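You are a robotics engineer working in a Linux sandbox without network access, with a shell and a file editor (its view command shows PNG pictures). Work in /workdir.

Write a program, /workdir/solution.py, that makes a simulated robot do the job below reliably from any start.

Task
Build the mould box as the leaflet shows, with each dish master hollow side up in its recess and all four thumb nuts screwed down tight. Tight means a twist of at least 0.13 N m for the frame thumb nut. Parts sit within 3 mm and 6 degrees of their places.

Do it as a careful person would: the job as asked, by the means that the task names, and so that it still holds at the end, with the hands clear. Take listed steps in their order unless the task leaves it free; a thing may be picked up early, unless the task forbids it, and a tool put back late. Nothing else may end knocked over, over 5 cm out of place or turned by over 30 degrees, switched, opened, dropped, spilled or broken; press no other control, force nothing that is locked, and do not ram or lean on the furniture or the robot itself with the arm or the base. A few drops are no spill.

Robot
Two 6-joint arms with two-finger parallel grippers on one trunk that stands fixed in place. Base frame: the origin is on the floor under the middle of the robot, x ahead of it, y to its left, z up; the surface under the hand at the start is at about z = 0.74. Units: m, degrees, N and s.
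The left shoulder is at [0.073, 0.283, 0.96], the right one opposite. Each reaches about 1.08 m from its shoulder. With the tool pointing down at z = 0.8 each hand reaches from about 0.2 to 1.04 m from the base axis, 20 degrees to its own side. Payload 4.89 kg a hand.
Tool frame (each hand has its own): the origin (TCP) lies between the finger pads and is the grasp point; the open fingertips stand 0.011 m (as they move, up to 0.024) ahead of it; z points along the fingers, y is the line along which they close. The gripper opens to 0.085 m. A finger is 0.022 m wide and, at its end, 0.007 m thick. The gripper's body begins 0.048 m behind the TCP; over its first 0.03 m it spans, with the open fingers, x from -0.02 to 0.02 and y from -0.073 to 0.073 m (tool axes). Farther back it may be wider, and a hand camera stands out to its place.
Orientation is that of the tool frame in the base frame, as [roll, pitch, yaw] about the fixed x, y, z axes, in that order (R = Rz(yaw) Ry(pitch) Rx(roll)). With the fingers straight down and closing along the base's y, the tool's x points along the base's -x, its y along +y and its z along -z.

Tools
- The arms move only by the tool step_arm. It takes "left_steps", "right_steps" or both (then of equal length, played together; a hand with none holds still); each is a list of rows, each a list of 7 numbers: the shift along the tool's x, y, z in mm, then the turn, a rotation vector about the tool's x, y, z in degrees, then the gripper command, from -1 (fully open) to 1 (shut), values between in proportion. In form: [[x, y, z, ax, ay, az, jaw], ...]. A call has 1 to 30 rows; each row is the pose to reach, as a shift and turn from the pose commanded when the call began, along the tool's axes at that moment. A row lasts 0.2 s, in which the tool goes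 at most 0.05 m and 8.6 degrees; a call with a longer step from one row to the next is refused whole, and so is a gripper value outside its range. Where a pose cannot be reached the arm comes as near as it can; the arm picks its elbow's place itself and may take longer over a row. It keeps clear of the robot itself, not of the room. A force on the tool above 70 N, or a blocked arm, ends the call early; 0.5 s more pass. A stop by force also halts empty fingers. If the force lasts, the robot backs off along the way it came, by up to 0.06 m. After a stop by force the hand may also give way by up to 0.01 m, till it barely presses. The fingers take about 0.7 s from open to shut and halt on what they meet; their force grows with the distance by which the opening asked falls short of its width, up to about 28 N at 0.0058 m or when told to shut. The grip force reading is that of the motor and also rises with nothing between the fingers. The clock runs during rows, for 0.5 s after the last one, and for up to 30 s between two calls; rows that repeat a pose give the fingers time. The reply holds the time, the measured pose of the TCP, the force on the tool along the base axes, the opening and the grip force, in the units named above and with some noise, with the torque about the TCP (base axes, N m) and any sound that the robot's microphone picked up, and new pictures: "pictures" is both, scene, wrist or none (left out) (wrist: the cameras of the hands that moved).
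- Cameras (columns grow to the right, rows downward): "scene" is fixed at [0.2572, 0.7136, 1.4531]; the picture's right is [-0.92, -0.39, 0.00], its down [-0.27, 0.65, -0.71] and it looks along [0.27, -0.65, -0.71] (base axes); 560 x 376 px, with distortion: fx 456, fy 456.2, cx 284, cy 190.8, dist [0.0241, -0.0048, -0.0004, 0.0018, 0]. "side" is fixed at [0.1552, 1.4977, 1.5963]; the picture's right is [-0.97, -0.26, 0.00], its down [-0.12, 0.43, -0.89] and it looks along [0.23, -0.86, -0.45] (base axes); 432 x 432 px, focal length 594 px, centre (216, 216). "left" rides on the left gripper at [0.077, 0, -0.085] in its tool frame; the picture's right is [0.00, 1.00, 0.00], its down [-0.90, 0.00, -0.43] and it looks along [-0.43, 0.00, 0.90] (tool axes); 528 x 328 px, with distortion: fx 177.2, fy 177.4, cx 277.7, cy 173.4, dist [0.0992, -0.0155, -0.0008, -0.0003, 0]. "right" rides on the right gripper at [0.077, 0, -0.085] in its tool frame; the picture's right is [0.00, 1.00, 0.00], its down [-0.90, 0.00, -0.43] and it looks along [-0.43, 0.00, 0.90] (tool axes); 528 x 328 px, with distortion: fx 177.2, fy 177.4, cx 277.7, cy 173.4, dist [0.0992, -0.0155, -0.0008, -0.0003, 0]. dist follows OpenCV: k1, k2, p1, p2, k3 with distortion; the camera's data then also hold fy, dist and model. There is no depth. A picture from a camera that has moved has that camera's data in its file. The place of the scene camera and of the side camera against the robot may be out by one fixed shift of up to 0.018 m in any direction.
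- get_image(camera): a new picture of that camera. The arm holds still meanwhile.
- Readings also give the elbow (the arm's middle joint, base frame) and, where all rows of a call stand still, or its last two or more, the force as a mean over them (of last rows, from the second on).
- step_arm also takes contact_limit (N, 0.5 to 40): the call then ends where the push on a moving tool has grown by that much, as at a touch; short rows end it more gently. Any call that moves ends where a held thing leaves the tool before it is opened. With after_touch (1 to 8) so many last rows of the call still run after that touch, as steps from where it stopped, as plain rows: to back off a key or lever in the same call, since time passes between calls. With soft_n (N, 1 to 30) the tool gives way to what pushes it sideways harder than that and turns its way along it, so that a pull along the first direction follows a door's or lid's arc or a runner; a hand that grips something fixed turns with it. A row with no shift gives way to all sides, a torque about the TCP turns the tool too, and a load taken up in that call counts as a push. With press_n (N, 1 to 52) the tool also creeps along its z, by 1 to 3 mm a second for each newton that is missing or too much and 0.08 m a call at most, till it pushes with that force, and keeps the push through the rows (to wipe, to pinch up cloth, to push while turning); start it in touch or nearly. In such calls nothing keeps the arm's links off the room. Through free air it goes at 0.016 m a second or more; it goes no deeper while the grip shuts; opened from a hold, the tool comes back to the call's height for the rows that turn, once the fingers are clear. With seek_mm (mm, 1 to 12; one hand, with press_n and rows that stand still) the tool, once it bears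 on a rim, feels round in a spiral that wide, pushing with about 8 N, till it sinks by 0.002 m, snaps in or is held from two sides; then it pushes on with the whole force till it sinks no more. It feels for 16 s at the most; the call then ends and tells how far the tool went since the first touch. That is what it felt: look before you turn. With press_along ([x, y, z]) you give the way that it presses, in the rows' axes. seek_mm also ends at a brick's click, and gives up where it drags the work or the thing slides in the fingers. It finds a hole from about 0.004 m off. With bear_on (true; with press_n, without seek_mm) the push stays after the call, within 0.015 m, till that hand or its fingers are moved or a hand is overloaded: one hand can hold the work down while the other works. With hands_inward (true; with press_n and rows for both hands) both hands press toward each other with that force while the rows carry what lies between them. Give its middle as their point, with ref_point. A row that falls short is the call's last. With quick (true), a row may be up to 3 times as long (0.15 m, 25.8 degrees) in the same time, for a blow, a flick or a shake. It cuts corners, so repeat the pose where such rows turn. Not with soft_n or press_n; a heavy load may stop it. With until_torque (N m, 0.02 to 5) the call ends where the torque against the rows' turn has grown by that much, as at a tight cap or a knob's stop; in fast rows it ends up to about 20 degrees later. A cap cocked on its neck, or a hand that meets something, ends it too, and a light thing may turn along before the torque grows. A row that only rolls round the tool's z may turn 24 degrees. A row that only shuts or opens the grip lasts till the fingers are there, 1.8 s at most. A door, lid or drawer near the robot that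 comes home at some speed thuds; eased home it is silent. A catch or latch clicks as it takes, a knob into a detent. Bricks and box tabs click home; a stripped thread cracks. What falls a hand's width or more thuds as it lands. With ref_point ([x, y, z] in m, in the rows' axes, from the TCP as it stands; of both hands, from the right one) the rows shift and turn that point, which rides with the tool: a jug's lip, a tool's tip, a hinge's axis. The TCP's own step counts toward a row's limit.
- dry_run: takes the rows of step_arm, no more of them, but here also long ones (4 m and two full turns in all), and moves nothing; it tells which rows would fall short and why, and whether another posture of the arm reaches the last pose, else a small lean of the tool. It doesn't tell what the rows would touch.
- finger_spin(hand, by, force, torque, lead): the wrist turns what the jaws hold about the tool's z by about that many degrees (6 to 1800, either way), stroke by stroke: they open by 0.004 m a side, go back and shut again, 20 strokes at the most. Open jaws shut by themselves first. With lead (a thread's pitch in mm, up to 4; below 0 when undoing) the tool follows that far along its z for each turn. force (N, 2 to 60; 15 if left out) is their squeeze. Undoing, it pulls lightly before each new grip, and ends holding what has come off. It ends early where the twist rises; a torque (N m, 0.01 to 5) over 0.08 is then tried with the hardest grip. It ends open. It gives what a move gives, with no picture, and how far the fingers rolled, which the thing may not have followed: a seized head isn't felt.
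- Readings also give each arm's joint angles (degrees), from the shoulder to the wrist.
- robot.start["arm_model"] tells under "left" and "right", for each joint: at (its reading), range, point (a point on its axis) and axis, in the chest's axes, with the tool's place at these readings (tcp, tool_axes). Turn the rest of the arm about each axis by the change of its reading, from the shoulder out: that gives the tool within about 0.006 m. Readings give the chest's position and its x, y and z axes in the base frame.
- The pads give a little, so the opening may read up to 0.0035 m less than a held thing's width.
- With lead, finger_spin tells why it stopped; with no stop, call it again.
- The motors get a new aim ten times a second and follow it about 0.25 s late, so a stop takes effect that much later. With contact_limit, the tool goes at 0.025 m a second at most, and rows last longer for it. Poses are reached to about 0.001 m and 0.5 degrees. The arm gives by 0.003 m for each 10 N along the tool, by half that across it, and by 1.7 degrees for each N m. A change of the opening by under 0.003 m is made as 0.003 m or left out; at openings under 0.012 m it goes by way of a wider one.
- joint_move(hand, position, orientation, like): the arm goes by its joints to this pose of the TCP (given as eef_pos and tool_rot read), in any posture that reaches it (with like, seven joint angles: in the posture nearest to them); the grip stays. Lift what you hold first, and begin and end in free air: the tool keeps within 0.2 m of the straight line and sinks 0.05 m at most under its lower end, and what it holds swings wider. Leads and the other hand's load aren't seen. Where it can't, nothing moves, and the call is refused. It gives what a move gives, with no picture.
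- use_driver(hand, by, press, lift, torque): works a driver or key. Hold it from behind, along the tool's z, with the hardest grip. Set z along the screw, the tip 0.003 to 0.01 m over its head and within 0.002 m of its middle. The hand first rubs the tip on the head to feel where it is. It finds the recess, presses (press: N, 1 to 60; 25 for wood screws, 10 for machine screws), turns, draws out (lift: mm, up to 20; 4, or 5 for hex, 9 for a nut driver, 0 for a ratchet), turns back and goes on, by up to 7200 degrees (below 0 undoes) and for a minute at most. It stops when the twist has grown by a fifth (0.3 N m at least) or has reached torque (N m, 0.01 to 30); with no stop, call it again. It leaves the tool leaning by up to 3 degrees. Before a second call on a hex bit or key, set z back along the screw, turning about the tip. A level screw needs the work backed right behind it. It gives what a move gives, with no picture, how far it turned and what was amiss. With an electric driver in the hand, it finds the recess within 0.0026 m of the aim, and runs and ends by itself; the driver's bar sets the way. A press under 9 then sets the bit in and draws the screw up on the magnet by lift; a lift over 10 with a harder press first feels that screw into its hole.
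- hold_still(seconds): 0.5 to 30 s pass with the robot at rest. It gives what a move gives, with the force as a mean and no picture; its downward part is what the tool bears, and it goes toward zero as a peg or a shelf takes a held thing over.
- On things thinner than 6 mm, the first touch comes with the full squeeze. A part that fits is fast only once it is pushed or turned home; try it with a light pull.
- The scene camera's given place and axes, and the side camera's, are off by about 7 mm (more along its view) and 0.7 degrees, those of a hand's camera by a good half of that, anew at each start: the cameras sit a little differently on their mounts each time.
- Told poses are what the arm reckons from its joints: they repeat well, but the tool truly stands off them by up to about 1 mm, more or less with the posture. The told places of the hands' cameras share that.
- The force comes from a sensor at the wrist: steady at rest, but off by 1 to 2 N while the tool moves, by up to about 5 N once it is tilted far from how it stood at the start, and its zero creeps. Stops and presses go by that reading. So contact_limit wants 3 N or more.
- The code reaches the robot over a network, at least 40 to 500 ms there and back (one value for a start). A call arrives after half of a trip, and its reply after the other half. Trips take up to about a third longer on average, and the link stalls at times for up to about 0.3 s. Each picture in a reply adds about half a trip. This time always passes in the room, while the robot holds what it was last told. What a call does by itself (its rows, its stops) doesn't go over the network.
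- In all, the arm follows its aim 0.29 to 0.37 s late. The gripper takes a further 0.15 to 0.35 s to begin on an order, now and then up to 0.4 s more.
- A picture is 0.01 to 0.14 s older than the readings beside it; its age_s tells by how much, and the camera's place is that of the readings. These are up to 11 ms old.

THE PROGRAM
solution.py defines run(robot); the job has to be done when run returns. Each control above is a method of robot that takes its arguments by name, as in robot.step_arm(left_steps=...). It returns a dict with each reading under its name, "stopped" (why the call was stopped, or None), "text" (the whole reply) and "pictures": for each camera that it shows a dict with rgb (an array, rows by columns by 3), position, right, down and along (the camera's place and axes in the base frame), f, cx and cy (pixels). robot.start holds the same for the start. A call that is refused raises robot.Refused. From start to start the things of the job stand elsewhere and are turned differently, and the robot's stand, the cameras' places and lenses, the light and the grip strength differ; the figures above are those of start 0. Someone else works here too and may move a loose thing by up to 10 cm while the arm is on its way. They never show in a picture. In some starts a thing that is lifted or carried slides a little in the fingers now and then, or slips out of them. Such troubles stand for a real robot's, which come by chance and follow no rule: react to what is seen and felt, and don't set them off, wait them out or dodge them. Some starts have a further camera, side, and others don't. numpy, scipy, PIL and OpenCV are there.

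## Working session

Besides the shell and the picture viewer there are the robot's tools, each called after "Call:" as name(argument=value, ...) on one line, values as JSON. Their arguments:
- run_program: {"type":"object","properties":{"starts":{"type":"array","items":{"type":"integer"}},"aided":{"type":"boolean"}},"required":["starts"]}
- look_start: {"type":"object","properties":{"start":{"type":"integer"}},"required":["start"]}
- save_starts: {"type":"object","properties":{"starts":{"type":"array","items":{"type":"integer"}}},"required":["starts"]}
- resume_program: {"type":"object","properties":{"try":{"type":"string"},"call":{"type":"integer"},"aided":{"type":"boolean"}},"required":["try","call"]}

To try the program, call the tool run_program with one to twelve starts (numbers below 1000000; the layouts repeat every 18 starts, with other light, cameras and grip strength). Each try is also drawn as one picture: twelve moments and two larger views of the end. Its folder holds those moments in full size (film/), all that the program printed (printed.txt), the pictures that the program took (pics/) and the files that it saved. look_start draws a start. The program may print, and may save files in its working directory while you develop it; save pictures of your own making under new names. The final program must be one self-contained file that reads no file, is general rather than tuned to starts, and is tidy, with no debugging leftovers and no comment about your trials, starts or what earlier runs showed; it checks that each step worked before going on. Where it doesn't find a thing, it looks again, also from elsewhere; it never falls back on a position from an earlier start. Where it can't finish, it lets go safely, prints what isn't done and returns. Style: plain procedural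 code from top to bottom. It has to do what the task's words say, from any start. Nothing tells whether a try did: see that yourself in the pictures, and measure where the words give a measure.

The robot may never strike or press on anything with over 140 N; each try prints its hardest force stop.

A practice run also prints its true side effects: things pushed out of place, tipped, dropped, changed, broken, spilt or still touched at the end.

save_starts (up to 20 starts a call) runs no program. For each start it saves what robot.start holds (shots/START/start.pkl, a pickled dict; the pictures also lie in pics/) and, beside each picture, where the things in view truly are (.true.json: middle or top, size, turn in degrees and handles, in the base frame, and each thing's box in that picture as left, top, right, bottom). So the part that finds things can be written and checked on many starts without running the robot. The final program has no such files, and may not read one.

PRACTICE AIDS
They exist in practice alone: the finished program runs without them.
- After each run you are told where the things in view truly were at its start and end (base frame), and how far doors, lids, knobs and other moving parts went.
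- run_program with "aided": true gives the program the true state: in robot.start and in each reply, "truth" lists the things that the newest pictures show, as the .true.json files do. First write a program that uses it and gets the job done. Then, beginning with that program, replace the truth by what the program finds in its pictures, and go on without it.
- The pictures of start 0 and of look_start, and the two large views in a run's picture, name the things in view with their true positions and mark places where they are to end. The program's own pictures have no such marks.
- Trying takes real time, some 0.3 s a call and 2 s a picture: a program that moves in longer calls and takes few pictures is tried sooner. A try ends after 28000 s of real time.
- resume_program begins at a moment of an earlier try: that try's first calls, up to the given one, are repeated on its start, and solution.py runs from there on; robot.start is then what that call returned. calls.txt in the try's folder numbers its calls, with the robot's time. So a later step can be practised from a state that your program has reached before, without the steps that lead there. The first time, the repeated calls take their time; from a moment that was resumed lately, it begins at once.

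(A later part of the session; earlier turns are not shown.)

View /workdir/runs/032_start65/film.png

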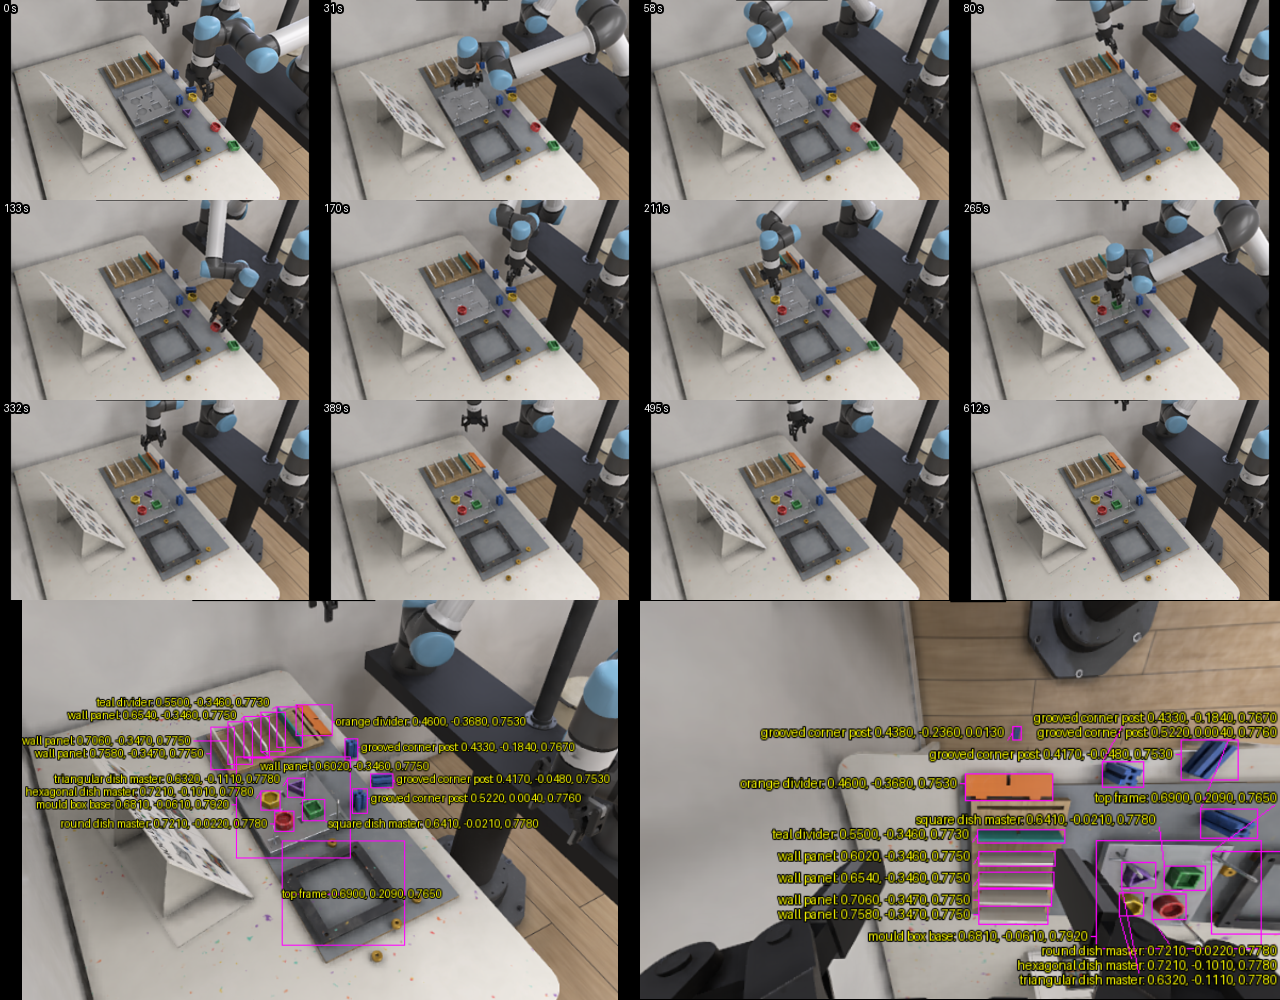

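```bash
cd /workdir; wc -l src/*.py
```

```text
   35 src/00_head.py
  147 src/10_geometry.py
  127 src/20_shapes.py
  125 src/30_motion.py
  148 src/40_vision.py
   87 src/50_find.py
  143 src/55_colour.py
  157 src/60_things.py
   91 src/62_fallen.py
  112 src/65_survey.py
  162 src/70_plan.py
  191 src/80_handle.py
  195 src/85_build.py
  117 src/90_job.py
 1837 total
```

```bash
cd /workdir; cat src/80_handle.py
```

```text
# ---------------------------------------------------------------- picking up and setting down

FIRM, LOOSE = (1.5, 0.4, 0.05, 0.05, 0.05, 0.2), (3, 0.4, 3, 0.2, 6, 0.3)


def refit(thing, views):
    """Measures a loose thing anew. Tells whether it is still there."""
    shape, others = thing.shape, screens_at(thing.pose[:3, 3], thing)
    if thing.kind in SMALL_PARTS:
        pose, mark = find_coloured(views, shape, thing.pose[:3, 3], others)
        pose = flat_side_up(views, pose, thing.pose) if thing.kind == "nut" else pose
    else:
        guesses = [thing.pose @ flat(x, y) for x in (0, -4, 4, -8, 8) for y in (0, -3, 3)]
        fits = [fit(views, shape, guess, (3, 3, 0.03, 0.02, 0.02, 1), (4, 3, 2, 1.5), others) for guess in guesses]
        pose, mark = max(fits, key=lambda pair: sum(agreement(view, shape, pair[0], others) for view in views))
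    note("refit", thing, pose, mark)
    embedded = thing.kind in SMALL_PARTS and not stands_free(shape, pose, others)
    if mark < 0.4 or embedded or np.linalg.norm(pose[:3, 3] - thing.pose[:3, 3]) > 30:
        return False
    thing.pose = min((pose @ turn for turn in same_looking(thing.kind)), key=lambda way: np.linalg.norm(difference(way, thing.pose)[3:]))
    return True


def standoff(pose):
    """The pose backed off till the fingertips are above anything that may stand on the table."""
    return backed(pose, max(40, (MAT + 85 - pose[2, 3]) / -pose[2, 2]))


def side_view(hand, thing, pose):
    """A second view of a thing, from well beside the one that the given tool pose has."""
    first_eye, middle = (pose @ world.mount[hand])[:3, 3], thing.pose[:3, 3]
    stations, costs = [], []
    for heading in range(-90, 91, 30):
        station = pointing_down((max(middle[0], NEAREST), middle[1], ABOVE_ALL + 25), heading)
        eye = (station @ world.mount[hand])[:3, 3]
        screened = hidden(carry(thing.pose, thing.shape.corners), eye, screens_at(middle, thing)).mean()
        stations.append(station)
        costs.append(strain(hand, station) + crowding(room_for(station, OPEN) - 10) + 60 * screened
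                     - min(np.linalg.norm((eye - first_eye)[:2]), 120) / 3)
    return view_from(hand, stations[np.argmin(costs)])


def way_inward(thing, grasp):
    """Shifts that draw a small part from near the table's edge in over the mat, as low as the things about it allow."""
    inward = -90 - carry(inverse(world.mat.pose), thing.pose[:3, 3])[0]
    if thing.kind not in SMALL_PARTS or inward < 25:
        return []
    points, others = carry(thing.pose, thing.shape.edges[:, :3]), screens_at(thing.pose[:3, 3], thing, 180)
    for height, aside in product((33, 63), (0, 50, -50)):
        lift = (MAT + height - points[:, 2].min()) * UP
        shifts = np.linspace(lift, lift + world.mat.pose[:3, :3] @ (inward, aside, 0), 12)
        if all(clearance(points + shift, others) > 7 and room_for(shifted(thing.pose @ grasp.pose, shift), grasp.width, thing) > 7
               for shift in shifts[1:]):
            return shifts[[0, 0, -1]]
    return []


def pick_up(thing, goals, grasps, hands=HANDS):
    """Takes a part so that it can go to one of the goals. Gives the plan, or None if there is no way."""
    plan = plan_move(thing, goals, grasps, hands)
    if plan is None:
        return None
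    hand = plan.hand
    world.opening[hand] = OPEN
    views = [side_view(hand, thing, standoff(thing.pose @ plan.grasp.pose))]
    for _ in range(3):
        over = standoff(thing.pose @ plan.grasp.pose)
        views.append(view_from(hand, over))
        shown = [view for view in views if shows(view, thing.pose[:3, 3], screens_at(thing.pose[:3, 3], thing))] or views
        if not refit(thing, shown[:1] + shown[1:][-1:]):
            lose(thing)
            raise Trouble(f"the {thing.kind} is not where it was")
        notice(views, thing)
        plan = plan_move(thing, goals, grasps, [hand])
        if plan is None:
            return None
        if np.linalg.norm(difference(standoff(thing.pose @ plan.grasp.pose), over)) < 35:
            break
    grip, inward = thing.pose @ plan.grasp.pose, way_inward(thing, plan.grasp)
    move(hand, standoff(grip), pace=12, opening=plan.opening, rest=3)
    if not steer(hand, backed(grip, 25), grip, pace=5, contact_limit=6):
        move(hand, standoff(grip), pace=15)
        world.mishaps.append(grip)
        raise Trouble(f"the fingers met something on the way to the {thing.kind}")
    plan.kind, plan.shape, plan.source = thing.kind, thing.shape, thing.pose
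    close_on(plan, thing.pose)
    forget(thing)
    move(hand, raised(world.aim[hand], 20), pace=7)
    if len(inward):
        move(hand, *(shifted(grip, shift) for shift in inward), pace=25)
        note("inward", plan, inward[-1])
    return plan


def view_in_hand(hand):
    """The hand's view, and the same in the tool's own frame."""
    view = look(hand)
    return view, SimpleNamespace(**{**vars(view), "tool": np.eye(4)})


def close_on(plan, pose):
    """Grips the part that has this pose, and notes how it looks in the fingers."""
    hand, centred = plan.hand, inverse(plan.grasp.pose)
    move(hand, opening=0)
    if abs(opening_of(hand) - plan.grasp.width + 0.5) > 3:
        note("missed", plan)
        world.mishaps.append(world.aim[hand])
        let_go(hand, plan.opening)
        raise Trouble(f"the grip missed the {plan.kind}")
    guess = nudged(centred, difference(inverse(tool(hand)) @ pose, centred) * (1, 0, 1, 0, 1, 0))
    inside = view_in_hand(hand)[1]
    plan.held = plan.gripped = fit([inside], plan.shape, guess, FIRM, (3, 2, 1.5))[0]
    plan.seeming = fit([inside], plan.shape, plan.held, LOOSE, (2, 1.5))[0]
    note("gripped", plan, guess, agreement(inside, plan.shape, plan.held))
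    world.holding[hand] = plan


def let_go(hand, opening):
    world.holding.pop(hand, None)
    move(hand, opening=opening)
    move(hand, backed(world.aim[hand], 30), pace=8)
    move(hand, standoff(world.aim[hand]), pace=20, rest=1)


def measure_hold(plan):
    """Finds how the part sits in the fingers: as it was gripped, unless it now looks otherwise. Gives the view.
    A panel is seen edge-on, so only touch can tell that it has slid."""
    view, inside = view_in_hand(plan.hand)
    if plan.kind not in PANELS:
        slides = [make_pose((x, 0, z), spin((0, turn, 0))) @ plan.seeming for x in (0, -4, 4) for z in (0, 5, 10) for turn in (0, -7, 7)]
        fits = [fit([inside], plan.shape, guess, LOOSE, (4, 3, 2, 1.5))[0] for guess in slides]
        seeming = max(fits, key=lambda pose: agreement(inside, plan.shape, pose))
        change = difference(seeming, plan.seeming)
        gain = agreement(inside, plan.shape, seeming) - agreement(inside, plan.shape, plan.seeming)
        if gain > 0.12 and np.linalg.norm(change[[0, 2, 4]]) > 2:
            note("slid", plan, change, gain)
            plan.gripped, plan.seeming = nudged(plan.gripped, change), seeming
    plan.held = fit([inside], plan.shape, plan.gripped, FIRM, (2, 1.5))[0]
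    note("hold", plan)
    return view


def set_down(plan, goal):
    """Lowers a part at the goal till it touches, lets it go, and sees how it has come to rest."""
    hand = plan.hand
    travel(hand, raised(goal @ inverse(plan.held), 30))
    measure_hold(plan)
    steer(hand, raised(goal @ inverse(plan.held), 15), raised(goal @ inverse(plan.held), -80), pace=4, contact_limit=3)
    thing = add_thing(plan.kind, raised(tool(hand) @ plan.held, goal[2, 3] - (tool(hand) @ plan.held)[2, 3]))
    let_go(hand, plan.grasp.width + 14)
    move(hand, opening=OPEN)
    if not refit(thing, [look(hand), side_view(hand, thing, world.aim[hand])]):
        lose(thing)


def put_aside(plan):
    """Sets the held part down on a free spot, or else where it came from."""
    hand, back = plan.hand, inverse(plan.held)
    goals = [(goal @ turn, cost) for goal, cost in resting_places(plan.kind, tool(hand) @ plan.held) for turn in same_looking(plan.kind)]
    goals.sort(key=lambda pair: pair[1] + strain(hand, pair[0] @ back))
    fitting = (goal for goal, _ in goals[:40] if strain(hand, goal @ back) < np.inf and room_for(goal @ back, plan.grasp.width + 14) > 1
               and in_reach(hand, overhead(world.aim[hand], goal @ back)))
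    set_down(plan, next(fitting, plan.source))


def meeting_place(giver):
    """Where a panel changes hands: its face toward the one hand, its top toward the other."""
    return make_pose((480, 0, TABLE + 210), spin((45 * SIDE[giver], 0, 0)))


def hand_over(plan):
    """The other hand takes a panel that is held across its width by its faces, and stands it up."""
    giver, taker = plan.hand, other_than(plan.hand)
    travel(giver, plan.goal @ inverse(plan.held))
    panel = tool(giver) @ plan.held
    pinches = [turn @ backed(pointing_down((x, 0, 15)), fingertip(6) - 8) for turn in same_looking(plan.kind) for x in range(-60, 61, 5)]
    pinch = min((pinch for pinch in pinches if abs(pinch[0, 3] - plan.grasp.pose[0, 3]) > 54),
                key=lambda pinch: strain(taker, panel @ pinch) + abs(pinch[0, 3]))
    taken = SimpleNamespace(**{**vars(plan), "hand": taker, "opening": 40, "grasp": SimpleNamespace(pose=pinch, width=6)})
    world.parked.discard(taker)
    move(taker, backed(panel @ pinch, 60), opening=taken.opening, rest=1)
    if not steer(taker, panel @ pinch, pace=5, contact_limit=5):
        let_go(taker, taken.opening)
        use(giver)
        raise Trouble(f"the other hand does not get to the {plan.kind}")
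    close_on(taken, panel)
    let_go(giver, OPEN - 10)
    use(taker)
    put_aside(taken)
```

```bash
cd /workdir; cat src/85_build.py src/90_job.py
```

```text
# ---------------------------------------------------------------- building in

SEARCH = at_height(np.array([(0, 0), (0, 0.9), (0, -0.9), (1.1, 0.6), (-1.1, -0.6), (1.1, -0.6), (-1.1, 0.6)]), 0)
TIGHT = 0.13


def built_shape():
    """The base together with what has been built onto it."""
    parts = [(np.eye(4), world.base.shape)] + [(thing.seat, thing.shape) for thing in world.things if thing.seat is not None]
    return make_shape(np.vstack([moved_edges(seat, shape.edges) for seat, shape in parts]),
                      [planes for seat, shape in parts for planes in moved_solids(seat, shape.solids)], world.base.shape.corners, 1)


def measure_base(views, others=(), slack=(2, 2, 0.1, 0.03, 0.03, 0.3)):
    """The base's pose as these views show it."""
    loose = [planes for thing in neighbours(world.base.pose[:3, 3], 50) if thing.seat is None and thing.kind in SMALL_PARTS
             for planes in moved_solids(thing.pose, thing.shape.solids)]
    base, backing = fit(views, built_shape(), world.base.pose, slack, (4, 3, 2, 1.5), loose + list(others))
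    note("base", base, backing)
    if backing < 0.4:
        world.base_lost = True
        raise Trouble("the base is not where it was")
    return base


def book_base(pose):
    world.base.pose, world.base_lost = pose, False
    for thing in world.things:
        if thing.seat is not None:
            thing.pose = pose @ thing.seat


def find_base_again():
    middle, shape = world.base.pose[:2, 3], built_shape()
    views = views_round_base("left", world.base.pose)[:3]
    found = find_flat(views, SHAPES["base"], BASE_TOP, (10, 10, 3, 1, 1, 3), (), middle - 130, middle + 130)[0]
    guesses = [world.base.pose] + [found @ flat(yaw=yaw) for yaw in (0, 90, 180, 270)]
    pose, backing = best_fit(views, shape, guesses, (5, 5, 3, 1, 1, 3))
    if backing > 0.4:
        book_base(pose)


def line_up(plan, seat):
    """Looks at the part and the base together. Gives the tool pose that puts the part on its seat."""
    view = measure_hold(plan)
    return measure_base([view], moved_solids(view.tool @ plan.held, plan.shape.solids, 1.5)) @ seat @ inverse(plan.held)


def hover_over(plan, seat, entry):
    """Brings the part to just above the height at which it enters. Gives the tool pose that puts it on its seat,
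    or None if it meets something on the way."""
    travel(plan.hand, raised(world.base.pose @ seat @ inverse(plan.held), entry + 25))
    if steer(plan.hand, raised(line_up(plan, seat), entry + 4), pace=5, rest=1, contact_limit=5):
        return line_up(plan, seat)
    note("met", plan)
    return None


def seated(left, entry):
    return left < min(entry / 2, 4)


def slide_home(plan, goal, entry):
    """Lowers the part, giving way to whatever pushes it sideways. Where one end of a wall catches on its post,
    the wall is shifted toward the other. Gives how far above its seat the part stays."""
    hand, left = plan.hand, entry + 3
    steer(hand, raised(goal, left), pace=8, contact_limit=5)
    free = felt_by(hand)
    for _ in range(9):
        entering = plan.kind == "wall" and left > entry - 8
        steer(hand, raised(goal, left - 6 if entering else -4), pace=3, contact_limit=5)
        move(hand, raised(world.aim[hand], -2.5))
        push = felt_by(hand) - free
        left, sideways = tool(hand)[2, 3] - goal[2, 3], np.linalg.norm(push[:2])
        lever = push[3:] @ tool(hand)[:3, 1] / max(push[2], 1) - plan.held[0, 3]
        note("insert", plan, left, push[:3], lever)
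        shift = np.r_[push[:2] / max(5, sideways), 0] * (sideways > 1.2)
        goal = shifted(goal, shift)
        if entering and push[2] > 2.5 and abs(lever) > 45 and left > entry - 8:
            goal, left = shifted(goal, -0.6 * np.sign(lever) * goal[:3, 0]), entry + 3
            move(hand, raised(world.aim[hand], 7), pace=4)
            steer(hand, raised(goal, left))
            continue
        move(hand, shifted(world.aim[hand], shift + UP * np.clip(push[2] / 3.3, 0, 2.5)))
        if push[2] > 3.5 and (sideways < 1.2 or seated(left, entry)):
            break
    return left


def record_seated(hand, thing, seat):
    """Looks at a part that has just been let go, and books it as built in if it sits on its seat."""
    thing.pose = world.base.pose @ seat
    move(hand, opening=OPEN)
    views = [look(hand), side_view(hand, thing, world.aim[hand])]
    base = measure_base(views, moved_solids(thing.pose, thing.shape.solids, 1.5), (2, 2, 2, 0.3, 0.3, 0.3))
    others, guesses = screens_at(thing.pose[:3, 3], thing), [raised(base @ seat, height) for height in (0, 4, 8)]
    pose, backing = fit(views, thing.shape, base @ seat, (2, 2, 0.1, 0.1, 0.1, 3), (3, 2, 1.5), others)
    elsewhere = best_fit(views, thing.shape, guesses, (2, 2, 2, 2, 2, 3), (4, 3, 2, 1.5), others)
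    note("seated", SimpleNamespace(hand=hand), backing, elsewhere[1], difference(elsewhere[0], pose))
    if elsewhere[1] > backing + 0.1:
        pose, backing = elsewhere
    if thing.shape.hollow:
        pose = hollow_side_up(views, thing.shape, pose)
    off = difference(inverse(base) @ pose, seat)
    note("placed", SimpleNamespace(hand=hand), off, backing)
    if backing < 0.5 or np.linalg.norm(off[:2]) > 2.5 or off[2] > 3.5 or np.linalg.norm(off[3:5]) > 4:
        thing.pose = pose
        raise Trouble(f"the {thing.kind} does not sit as it should")
    thing.seat = nudged(seat, off * (1, 1, 0, 0, 0, 1))
    book_base(nudged(world.base.pose, difference(base, world.base.pose) * (0.5, 0.5, 0, 0, 0, 0.5)))


def build_in(plan, seat, entry):
    """Sets the held part on its seat. Where it stays on the rim, it is tried a little to the side."""
    hand = plan.hand
    for shift in SEARCH[:3] if plan.kind in PANELS else SEARCH:
        goal = hover_over(plan, seat, entry)
        left = entry + 25 if goal is None else slide_home(plan, shifted(goal, plan.goal[:3, :3] @ shift), entry)
        if seated(left, entry) or (plan.kind == "post" and left < entry - 25):
            let_go(hand, plan.grasp.width + 8)
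            return record_seated(hand, add_thing(plan.kind, world.base.pose @ seat), seat)
        move(hand, raised(world.aim[hand], max(entry - left, 0) + 12), pace=8, rest=1)
        if plan.kind in PANELS and abs(left - entry) > 2:
            break
    raise Trouble(f"the {plan.kind} does not go in")


def holds_on(hand, free):
    """Draws the tool up a little at a time. Tells whether something holds it back, and then eases off."""
    for rise in (3, 1.5, 1.5, 1.5):
        move(hand, raised(world.aim[hand], rise))
        pull = free[2] - felt_by(hand)[2]
        note("pull", SimpleNamespace(hand=hand), pull, rise)
        if pull > 2.5:
            move(hand, raised(world.aim[hand], -pull / 3))
            return True
    return False


def start_thread(plan, seat, entry):
    """Sets the nut on its stud and turns it till a light pull shows that the thread has taken."""
    hand = plan.hand
    for shift in SEARCH[:5]:
        goal = hover_over(plan, seat, entry)
        if goal is None:
            break
        free, goal = felt_by(hand), shifted(goal, shift)
        steer(hand, raised(goal, entry + 2), raised(goal, -1), pace=2, contact_limit=3)
        note("touch", plan, tool(hand)[2, 3] - goal[2, 3])
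        start, stud = raised(world.aim[hand], -1), make_pose((goal @ plan.held)[:3, 3], world.base.pose[:3, :3])
        move(hand, *(stud @ flat(0, 0, -turn / 360, -turn) @ inverse(stud) @ start for turn in range(0, 89, 8)))
        if holds_on(hand, free):
            let_go(hand, 38)
            return add_thing("nut", world.base.pose @ raised(seat, entry))
        move(hand, raised(world.aim[hand], 6))
    raise Trouble("the nut does not take its thread")


def over_nut(nut):
    """The tool pose in which a stroke on the nut begins; the camera then stays on the robot's side."""
    tilt = spin(np.degrees(np.cross(UP, world.base.pose[:3, 2])))
    return backed(make_pose(nut[:3, 3], tilt @ pointing_down((0, 0, 0), 75)[:3, :3]), fingertip(22) - 2.5)


def spin_down(seat, strokes):
    """Turns the nut on this stud, which has about so many strokes to go, till the wrist feels it tight.
    Where the fingers slip before that, less of a margin will do. Gives the hand that did it."""
    start = over_nut(world.base.pose @ seat)
    hand = min(HANDS, key=lambda hand: strain(hand, start) + 10 * (hand in world.parked))
    world.opening[hand] = 38
    start = over_nut(measure_base([view_from(hand, raised(start, 30))]) @ seat)
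    stopped = not steer(hand, raised(start, 20), start, pace=5, contact_limit=6)
    start = world.aim[hand]
    for margin in [0.07] * (strokes + 4) + [0.04] * 4 + [0.02] * 4:
        if not stopped:
            move(hand, start, turn_pace=23)
            stopped = command("finger_spin", hand=hand, by=150, force=28, torque=TIGHT + margin, lead=1.0)["stopped"]
            world.aim[hand], world.opening[hand] = tool(hand), opening_of(hand)
    tight = "twist" in str(stopped) and opening_of(hand) > 26
    note("spun", SimpleNamespace(hand=hand), world.__dict__.pop("rolled", 0), difference(tool(hand), start)[:3])
    let_go(hand, 36)
    if not tight:
        raise Trouble("the nut does not get tight")
    return hand


def screw_down(nut, seat):
    try:
        hand = spin_down(seat, 13)
    except Trouble:
        lose(nut)
        raise
    record_seated(hand, nut, seat)


# ---------------------------------------------------------------- the job

# The leaflet's steps: the part, how high above its seat it begins to enter, and its seats on the base.
STEPS = (
    ("round dish", 5, [flat(-40, 40, 7)]),
    ("hexagonal dish", 5, [flat(40, 40, 7)]),
    ("square dish", 5, [flat(-40, -40, 7)]),
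    ("triangular dish", 5, [flat(46.5, -42, 7)]),
    ("orange divider", 6, [flat(0, 0, 17)]),
    ("teal divider", 40, [flat(0, 0, 17, 90)]),
    ("post", 68, [flat(STUD * x, STUD * y, 23) for x, y in CORNERS]),
    ("wall", 50, [flat(yaw=yaw) @ flat(0, STUD, 25) for yaw in (0, 90, 180, 270)]),
    ("frame", 14, [flat(0, 0, 54)]),
    ("nut", 6, [flat(STUD * x, STUD * y, 64) for x, y in CORNERS]),
)


def free_seats(kind, seats):
    taken = [thing.seat[:2, 3] for thing in things_of(kind) if thing.seat is not None]
    return [seat for seat in seats if all(np.linalg.norm(seat[:2, 3] - place) > 20 for place in taken)]


def leaning(thing):
    return min(tilt_of(thing.pose @ turn) for turn in same_looking(thing.kind))


def awkwardness(thing):
    """Parts that stand upright, high and near are taken first; those that gave no grasp before, last."""
    snags = sum(np.linalg.norm(place - thing.pose[:3, 3]) < 20 for place in world.snags)
    return thing.pose[0, 3] / 100 + leaning(thing) - thing.pose[2, 3] / 5 + 200 * snags


def fetch_and_fit(kind, entry, seats):
    """Brings one part of this kind a step on: a nut that is on its stud is screwed down, any other part goes to a seat,
    and one that no grasp serves for that is first set upright on a free spot."""
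    thing = min(loose_parts(kind), key=awkwardness)
    for seat in seats:
        if kind == "nut" and np.linalg.norm((world.base.pose @ raised(seat, 5) - thing.pose)[:3, 3]) < 11:
            return screw_down(thing, seat)
    grasps = [grasp for grasp in grasps_of(kind) if grasp.straight or kind != "nut"]
    if plan := leaning(thing) < 30 and pick_up(thing, [(world.base.pose @ seat, 0) for seat in seats], grasps):
        note("plan", plan)
        return (start_thread if kind == "nut" else build_in)(plan, inverse(world.base.pose) @ plan.goal, entry)
    if plan := pick_up(thing, resting_places(kind, thing.pose), grasps_of(kind)):
        note("relay", plan)
        return set_down(plan, plan.goal)
    for hand in sorted(HANDS, key=lambda hand: -SIDE[hand] * thing.pose[1, 3]):
        if plan := kind in PANELS and pick_up(thing, [(meeting_place(hand), 0)], grasps_across(kind), [hand]):
            note("relay", plan)
            return hand_over(plan)
    world.snags.append(thing.pose[:3, 3])
    lose(thing)
    raise Trouble(f"the {kind} cannot be gripped where it lies")


def tidy_up():
    """After a mishap: frees the hands, and looks for what has fallen or moved."""
    while world.holding:
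        put_aside(next(iter(world.holding.values())))
    if world.base_lost:
        find_base_again()
    if world.lost_at is not None:
        place, world.lost_at = world.lost_at, None
        look_about(place)


def build(kind, entry, seats):
    """Does one step of the leaflet."""
    for _ in range(5 * len(seats) + 9):
        if not free_seats(kind, seats):
            return
        try:
            tidy_up()
            if not (loose_parts(kind) or search(kind)):
                break
            fetch_and_fit(kind, entry, free_seats(kind, seats))
        except MISHAPS as trouble:
            note("trouble", trouble)
            print(f"Trying again: {trouble}.")
    if free_seats(kind, seats):
        raise Trouble(f"the {kind} could not be built in")


def wake(robot):
    world.robot, world.now = robot, dict(robot.start)
    world.aim = {hand: tool(hand) for hand in HANDS}
    world.opening = dict.fromkeys(HANDS, OPEN)
    world.told_mount = {hand: told_mount(hand, robot.start["pictures"][hand]) for hand in HANDS}
    world.things, world.parked, world.holding = [], set(), {}
    world.mishaps, world.snags, world.lost_at, world.base_lost = [], [], None, False


def stand_clear():
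    """Sets down whatever is still held, and takes both hands away."""
    for plan in list(world.holding.values()):
        with suppress(*MISHAPS):
            put_aside(plan)
    for hand in HANDS:
        with suppress(*MISHAPS):
            park(hand)


def run(robot):
    wake(robot)
    try:
        take_stock()
        for step in STEPS:
            build(*step)
        for nut in things_of("nut"):
            spin_down(nut.seat, 0)
        print("The mould box is built.")
    except MISHAPS as trouble:
        undone = [kind for kind, _, seats in STEPS if free_seats(kind, seats)] + ["tightening the nuts"]
        print(f"Stopped: {trouble}. Not done: {', '.join(undone)}.")
    stand_clear()
```

```bash
cd /workdir; cat src/00_head.py src/70_plan.py src/30_motion.py
```

```text
"""Builds the mould box as its leaflet shows: dishes, dividers, corner posts, walls, top frame, thumb nuts."""
import heapq
from contextlib import suppress
from functools import cache
from itertools import permutations, product
from types import SimpleNamespace

import cv2
import numpy as np
from scipy import ndimage
from scipy.spatial import ConvexHull, cKDTree
from scipy.spatial.transform import Rotation

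HANDS = ("left", "right")
UP = np.array([0.0, 0.0, 1.0])
TOOL_DOWN = np.diag([-1.0, 1.0, -1.0])
OPEN = 85.0
TABLE = 740.0
MAT = TABLE + 9
BASE_TOP = MAT + 22
ABOVE_ALL = BASE_TOP + 88
NEAREST = 340.0
BERTH = 160.0
LEVEL = (8, 8, 0.3, 0.05, 0.05, 2)

world = SimpleNamespace()


class Trouble(Exception):
    """A step has not worked."""


MISHAPS = (Trouble, ValueError, cv2.error)




# ---------------------------------------------------------------- choosing a hand and a grasp

def pinches_of(kind):
    """Where the fingers may close on a part: (spot, heading, width, how far the tips reach past the spot, cost)."""
    sides = SHAPES[kind].sides
    headings = np.arange(0, 360, max(360 / sides, 15)) + 90
    if kind == "triangular dish":
        return [(spin((0, 0, heading)) @ (0, 7, z), heading + turn, 42, 3, abs(z))
                for heading in headings for turn in (0, 180) for z in (0, 4, -4)]
    if "dish" in kind:
        width = {4: 40, 6: 44}.get(sides, 46)
        return [((0, 0, z), heading, width, 3, abs(z)) for heading in headings for z in (0, 4, -4)]
    if kind == "post":
        return [((0, 0, z), heading, 26, reach, 8 - reach) for heading in headings for z in (12, -12) for reach in (8, 0)]
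    if kind == "nut":
        return [(spin((0, 0, heading)) @ (x, 0, 0), heading, 22, reach, 3 * (3 - reach) + 2 * abs(x))
                for heading in headings for reach in (3, 1, -1) for x in (0, 4, -4)]
    if kind == "frame":
        return [(spin((0, 0, heading)) @ (x, 88, 0), heading + turn, 24, reach, abs(x) / 5 + 3 * (11 - reach))
                for heading in headings for turn in (0, 180) for x in (0, 30, -30) for reach in (11, 2.5)]
    return [((-side * x, 0, 15), 90 - 90 * side, 6, 8, 60 * (x != 21)) for side in (1, -1) for x in (21, 55, -21, -55)]


@cache
def grasps_of(kind):
    grasps = []
    for spot, heading, width, reach, cost in pinches_of(kind):
        for lean in np.arange(-30, 31, 15) if kind in PANELS else np.arange(-180, 180, 15):
            depth = reach + 4 * abs(np.sin(np.radians(lean))) * (kind != "nut")
            pose = backed(pointing_down(spot, heading, lean), fingertip(width) - depth)
            grasps.append(SimpleNamespace(pose=pose, width=width, cost=cost, straight=lean == 0))
    if kind == "nut":
        # A nut that lies cone up is taken with the fingers' lowest corners, to be swung onto its rim.
        lows = [backed(pointing_down((0, 0, -10.5), heading, lean), fingertip(22) - 10)
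                for heading in range(0, 360, 15) for lean in (135, -135)]
        grasps += [SimpleNamespace(pose=pose, width=22, cost=0, straight=False) for pose in lows]
    return grasps


def grasps_across(kind):
    """The grasps across the width of a panel that lies on its face."""
    grasps, edges = [], SHAPES[kind].edges
    for x in np.outer((1, -1), {"wall": (0, 25, 50), "orange divider": (22, 50), "teal divider": (0, 35, 62)}[kind]).flat:
        heights = edges[abs(edges[:, 0] - x) < 11, 2]
        width, spot = np.ptp(heights), (x, 0, (heights.min() + heights.max()) / 2)
        for face, heading, reach in product((90, -90), (0, 180), (8, 4, 1.5)):
            pose = make_pose(spot, spin((face, 0, 0))) @ backed(pointing_down((0, 0, 0), heading), fingertip(width) - reach)
            grasps.append(SimpleNamespace(pose=pose, width=width, cost=2 * (8 - reach) + abs(abs(x) - 35) / 5))
    return grasps


def strain(hand, poses):
    """How awkward tool poses are for an arm; infinite where it is no use trying, or where the forearm's end would come too low."""
    wrist = poses[..., :3, 3] - 220 * poses[..., :3, 2]
    ahead, aside = wrist[..., 0] - 60, wrist[..., 1] - 420 * SIDE[hand]
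    radius = np.hypot(ahead, aside)
    bearing = np.arctan2(aside, ahead) + SIDE[hand] * 136 / radius
    pitch = np.arctan2(poses[..., 0, 2] * np.cos(bearing) + poses[..., 1, 2] * np.sin(bearing), -poses[..., 2, 2])
    lean = np.degrees(np.arccos(np.clip(-poses[..., 2, 2], -1, 1)))
    turn = abs(np.degrees(np.arctan2(-poses[..., 1, 0] - poses[..., 0, 1], poses[..., 1, 1] - poses[..., 0, 0])))
    cost = lean + np.maximum(radius - 760, 0) / 4 + np.maximum(320 - radius, 0) / 4 + turn / 15 + np.maximum(turn - 100, 0) / 2
    across = -SIDE[hand] * wrist[..., 1]
    cost += np.clip(260 - wrist[..., 0], 0, 30) * abs(poses[..., 0, 1]) + np.maximum(across - 240, 0) / 3
    possible = (lean < 62) & (turn < 140) & (radius < 900) & (radius > 258) & (across < 350)
    return np.where(possible & (wrist[..., 2] - 100 * np.sin(pitch) > ABOVE_ALL + 10), cost, np.inf)


def room_for(pose, opening, but=None):
    """The gripper's least distance from the table, the leaflet and the things about it."""
    corners = carry(pose, np.vstack(gripper_pieces(opening)))
    room = min(corners[:, 2].min() - TABLE, clearance(corners, [leaflet()]) + 20)
    for thing in neighbours(pose[:3, 3], 130 + lean_of(pose), but):
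        points = carry(inverse(pose) @ thing.pose, thing.shape.edges[:, :3])
        room = min(room, clearance(corners, moved_solids(thing.pose, thing.shape.solids)),
                   clearance(points[points[:, 2] < 40], gripper_solids(round(opening))))
    return room


def crowding(room):
    return np.inf if room < 0.8 else 25 * max(0, 1 / room - 1 / 7)


def approach_of(thing, grasp):
    """The opening with which to come down on a part, and how tight it is there."""
    pose = thing.pose @ grasp.pose
    shut = room_for(pose, grasp.width, thing)
    return min((crowding(min(shut, room_for(pose, grasp.width + spare, thing))) + 2 * (16 - spare), grasp.width + spare)
               for spare in (16, 11, 7))


def plan_move(thing, goals, grasps, hands):
    """The best way to take a part to one of the goals, each a pose and a cost; None if there is no way."""
    poses, queue = np.array([grasp.pose for grasp in grasps]), []
    targets = [(goal, turn, cost) for goal, cost in goals for turn in same_looking(thing.kind)]
    for hand in hands:
        first = strain(hand, thing.pose @ poses) + [grasp.cost for grasp in grasps] + 3 * (hand in world.parked)
        for mishap in world.mishaps:
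            first += 25 * (abs(thing.pose @ poses - mishap)[:, :3] * (30, 30, 30, 1) < 5).all((1, 2))
        for number, (goal, turn, cost) in enumerate(targets):
            costs = first + 1.5 * strain(hand, goal @ turn @ poses) + cost
            queue += [(costs[which], False, hand, which, number) for which in np.flatnonzero(np.isfinite(costs))]
    heapq.heapify(queue)
    approaches, releases, refused = {}, {}, {hand: [] for hand in hands}
    while queue:
        cost, checked, hand, which, number = heapq.heappop(queue)
        if len(refused[hand]) > 40:
            continue
        grasp, goal = grasps[which], targets[number][0] @ targets[number][1]
        pick, place = thing.pose @ grasp.pose, goal @ grasp.pose
        key = place.round(1).tobytes()
        if not checked:
            if which not in approaches:
                approaches[which] = approach_of(thing, grasp)
            if key not in releases and np.isfinite(approaches[which][0]):
                releases[key] = crowding(min(room_for(place, grasp.width + spare, thing) for spare in (0, 8)))
            if np.isfinite(approaches[which][0]) and np.isfinite(releases[key]):
                heapq.heappush(queue, (cost + approaches[which][0] + releases[key], True, hand, which, number))
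        elif not any(np.linalg.norm(difference(pose, bad)) < 12 for bad in refused[hand] for pose in (pick, place)):
            use(hand)
            way_in = overhead(world.aim[hand], standoff(pick)) + [pick]
            if not in_reach(hand, way_in):
                refused[hand].append(pick)
            elif not in_reach(hand, way_in + overhead(pick, place, [carry(inverse(grasp.pose), thing.shape.corners)]) + [standoff(place)]):
                refused[hand].append(place)
            else:
                return SimpleNamespace(hand=hand, grasp=grasp, opening=approaches[which][1], goal=goal, target=targets[number], cost=cost)
    return None


def free_spots(half_length, size):
    """The three best spots on the mat, within both arms' reach, for a thing that long along x and that thick: (cost, pose)."""
    core, spots = [(x, 0, z) for x in np.linspace(-half_length, half_length, 9) for z in (7, 16)], []
    for x, y, yaw in product(range(-130, 131, 20), range(-180, 361, 20), (0, 90) if half_length else (0,)):
        spot = world.mat.pose @ flat(x, y, 0, yaw)
        near = [other for other in neighbours(spot[:3, 3], 90 + half_length) if other.kind != "mat"]
        room = clearance(carry(spot, core), [planes for other in near for planes in moved_solids(other.pose, other.shape.solids)]) - size
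        cost = max(strain(hand, pointing_down(spot[:3, 3])) for hand in HANDS) + 2 * max(0, 50 - room)
        if room > 15 and np.isfinite(cost) and abs(x) + half_length * (yaw == 0) < 165:
            spots.append((cost + abs(y) / 40, spot))
    return sorted(spots, key=lambda pair: pair[0])[:9:4]


def resting_places(kind, pose):
    """Where a part may stand upright, or on its side if it has to be turned over: (pose, cost).
    A squat part may be let go leaning, as it tips the rest of the way. One with no room to be turned is first moved as it lies."""
    shape, goals = SHAPES[kind], []
    size = np.linalg.norm(shape.corners[:, :2], axis=1).max()
    if kind in PANELS:
        return [(raised(spot, -shape.corners[:, 2].min()), cost) for cost, spot in free_spots(size, 3)]
    spots, squat = free_spots(0, size), kind not in ("post", "frame")
    if squat and tilt_of(pose) > 120:
        tilts = {105: 0, 180: 400}
    else:
        tilts = {0: 0} | ({40: 40} if squat else {}) | ({90: 400} if 60 < tilt_of(pose) < 120 else {})
    for tilt, turn in product(tilts, range(0, 360 // shape.sides, 30)):
        lies = make_pose(axes=spin((0, tilt, 0))) @ flat(yaw=turn)
        height = (tilt > 60) - carry(lies, shape.corners)[:, 2].min()
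        yaws = range(0, 360 if tilt % 180 else 1, 30)
        goals += [(spot @ flat(0, 0, height, yaw) @ lies, cost + tilts[tilt]) for cost, spot in spots for yaw in yaws]
    return goals


# ---------------------------------------------------------------- moving the arms

def command(control, **arguments):
    try:
        reply = getattr(world.robot, control)(**arguments)
    except world.robot.Refused as refusal:
        raise Trouble(f"the robot refuses: {refusal}") from refusal
    world.now.update(reply)
    return reply


def tool(hand):
    axes = Rotation.from_euler("xyz", world.now[hand + "_tool_rot"], degrees=True).as_matrix()
    return make_pose(1000 * np.array(world.now[hand + "_eef_pos"]), axes)


def opening_of(hand):
    return 1000 * world.now[hand + "_gripper_width"]


def force_on(hand):
    return np.array(world.now[hand + "_ft_force"])


def pointing_down(place, heading=0, lean=0):
    """A tool pose; at heading 0 the camera is on the robot's side, and a lean below 0 turns its view toward the robot."""
    return make_pose(place, spin((0, 0, heading)) @ spin((0, -lean, 0)) @ TOOL_DOWN)


def heading_of(pose):
    return yaw_of(pose[:3, :3] @ TOOL_DOWN)


def lean_of(pose):
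    return 180 - tilt_of(pose)


def backed(pose, distance):
    return shifted(pose, -distance * pose[:3, 2])


def rows_along(start, stops, pace, turn_pace):
    """Poses from start through the stops, a row apart. The wrist never turns through its back side."""
    poses = []
    for stop in stops:
        turn = heading_of(stop) - heading_of(start)
        swing = difference(stop, make_pose(start[:3, 3], spin((0, 0, turn)) @ start[:3, :3]))
        count = max(1, int(np.ceil(max(np.linalg.norm(swing[:3]) / pace, (abs(turn) + np.linalg.norm(swing[3:])) / turn_pace))))
        for part in np.arange(1, count + 1) / count:
            axes = spin((0, 0, turn * (part - 1))) @ spin(swing[3:] * part) @ spin((0, 0, turn)) @ start[:3, :3]
            poses.append(make_pose(start[:3, 3] + swing[:3] * part, axes))
        start = stop
    return poses


def as_rows(hand, poses):
    back, jaw = inverse(world.aim[hand]), 1 - 2 * world.opening[hand] / OPEN
    return [[float(value) for value in np.r_[(back @ pose)[:3, 3], spin_of(back @ pose), jaw]] for pose in poses]


def move(hand, *stops, pace=45, turn_pace=8.2, opening=None, rest=0, **options):
    """Takes the tool through the stops. Tells whether it went all the way."""
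    if opening is not None:
        world.opening[hand] = float(np.clip(opening, 0, OPEN))
    poses = rows_along(world.aim[hand], stops or [world.aim[hand]], pace, turn_pace)
    poses += poses[-1:] * rest
    while poses:
        batch, poses = poses[:24], poses[24:]
        reply = command("step_arm", **{hand + "_steps": as_rows(hand, batch)}, **options)
        miss = difference(tool(hand), batch[-1])
        short = reply["stopped"] or np.linalg.norm(miss[:3]) > 6
        world.aim[hand] = tool(hand) if short else nudged(batch[-1], 0.2 * miss * (np.linalg.norm(force_on(hand)) < 3))
        if hand in world.holding and opening_of(hand) < world.holding[hand].grasp.width - 4:
            world.lost_at = tool(hand)[:3, 3]
            raise Trouble(f"the {world.holding.pop(hand).kind} has slipped out of the fingers")
        if short:
            return False
    return True


def round_the_box(start, goal):
    """Shifts from the goal that lead round the near side of the open box, so that a load is not carried over it."""
    offsets = np.array([start[:2], goal[:2]]) - world.base.pose[:2, 3]
    distances, bearings = np.linalg.norm(offsets, axis=1), np.arctan2(offsets[:, 1], -offsets[:, 0])
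    if min(*distances, np.linalg.norm(start[:2] - goal[:2])) < 70 or abs(bearings).min() > 2.1:
        return []
    if abs(bearings[1]) > 2.7:
        bearings[1] = np.copysign(bearings[1], bearings[0])
    way = 1 if bearings[1] > bearings[0] else -1
    first, last = (bearings + way * np.arccos(np.minimum(BERTH / distances, 1)) * (1, -1)).clip(-2.1, 2.1)
    return [BERTH * np.array([-np.cos(angle), np.sin(angle)]) - offsets[1] for angle in np.arange(last, first, -0.6 * way)[::-1]]


def overhead(start, goal, load=()):
    """The stops on a way up, across above everything on the table, and down to the goal. Load: corners in the tool frame."""
    corners = np.vstack([*gripper_pieces(20), *gripper_pieces(OPEN), *load])
    hang = max(pose[2, 3] - carry(pose, corners)[:, 2].min() for pose in (start, goal))
    level = max(ABOVE_ALL + hang, min(start[2, 3], goal[2, 3]))
    up, down = ([raised(pose, level - pose[2, 3])] * 2 * int(pose[2, 3] < level - 1) for pose in (start, goal))
    detour = [shift for body in load for shift in round_the_box(*(carry(pose, body).mean(0) for pose in (start, goal)))]
    return up + [shifted(goal, (*shift, level - goal[2, 3])) for shift in detour] + down + [goal]


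def travel(hand, goal):
    load = [carry(plan.held, plan.shape.corners) for holder, plan in world.holding.items() if holder == hand]
    return move(hand, *overhead(world.aim[hand], goal, load), pace=35 if load else 45, rest=1)


def felt_by(hand):
    """The force and the torque (N mm) on the tool at rest."""
    command("hold_still", seconds=0.5)
    return np.r_[force_on(hand), 1000 * np.array(world.now[hand + "_torque"])]


def steer(hand, *goals, **options):
    """A short, fine move: it makes up for what the tool stands off its aim now."""
    offset = difference(world.aim[hand], tool(hand))
    return move(hand, *(nudged(goal, offset) for goal in goals), **options)


def in_reach(hand, stops):
    rows = as_rows(hand, rows_along(world.aim[hand], stops, 400, 60))
    return "fall short" not in world.robot.dry_run(**{hand + "_steps": rows[:30]})["text"]
```

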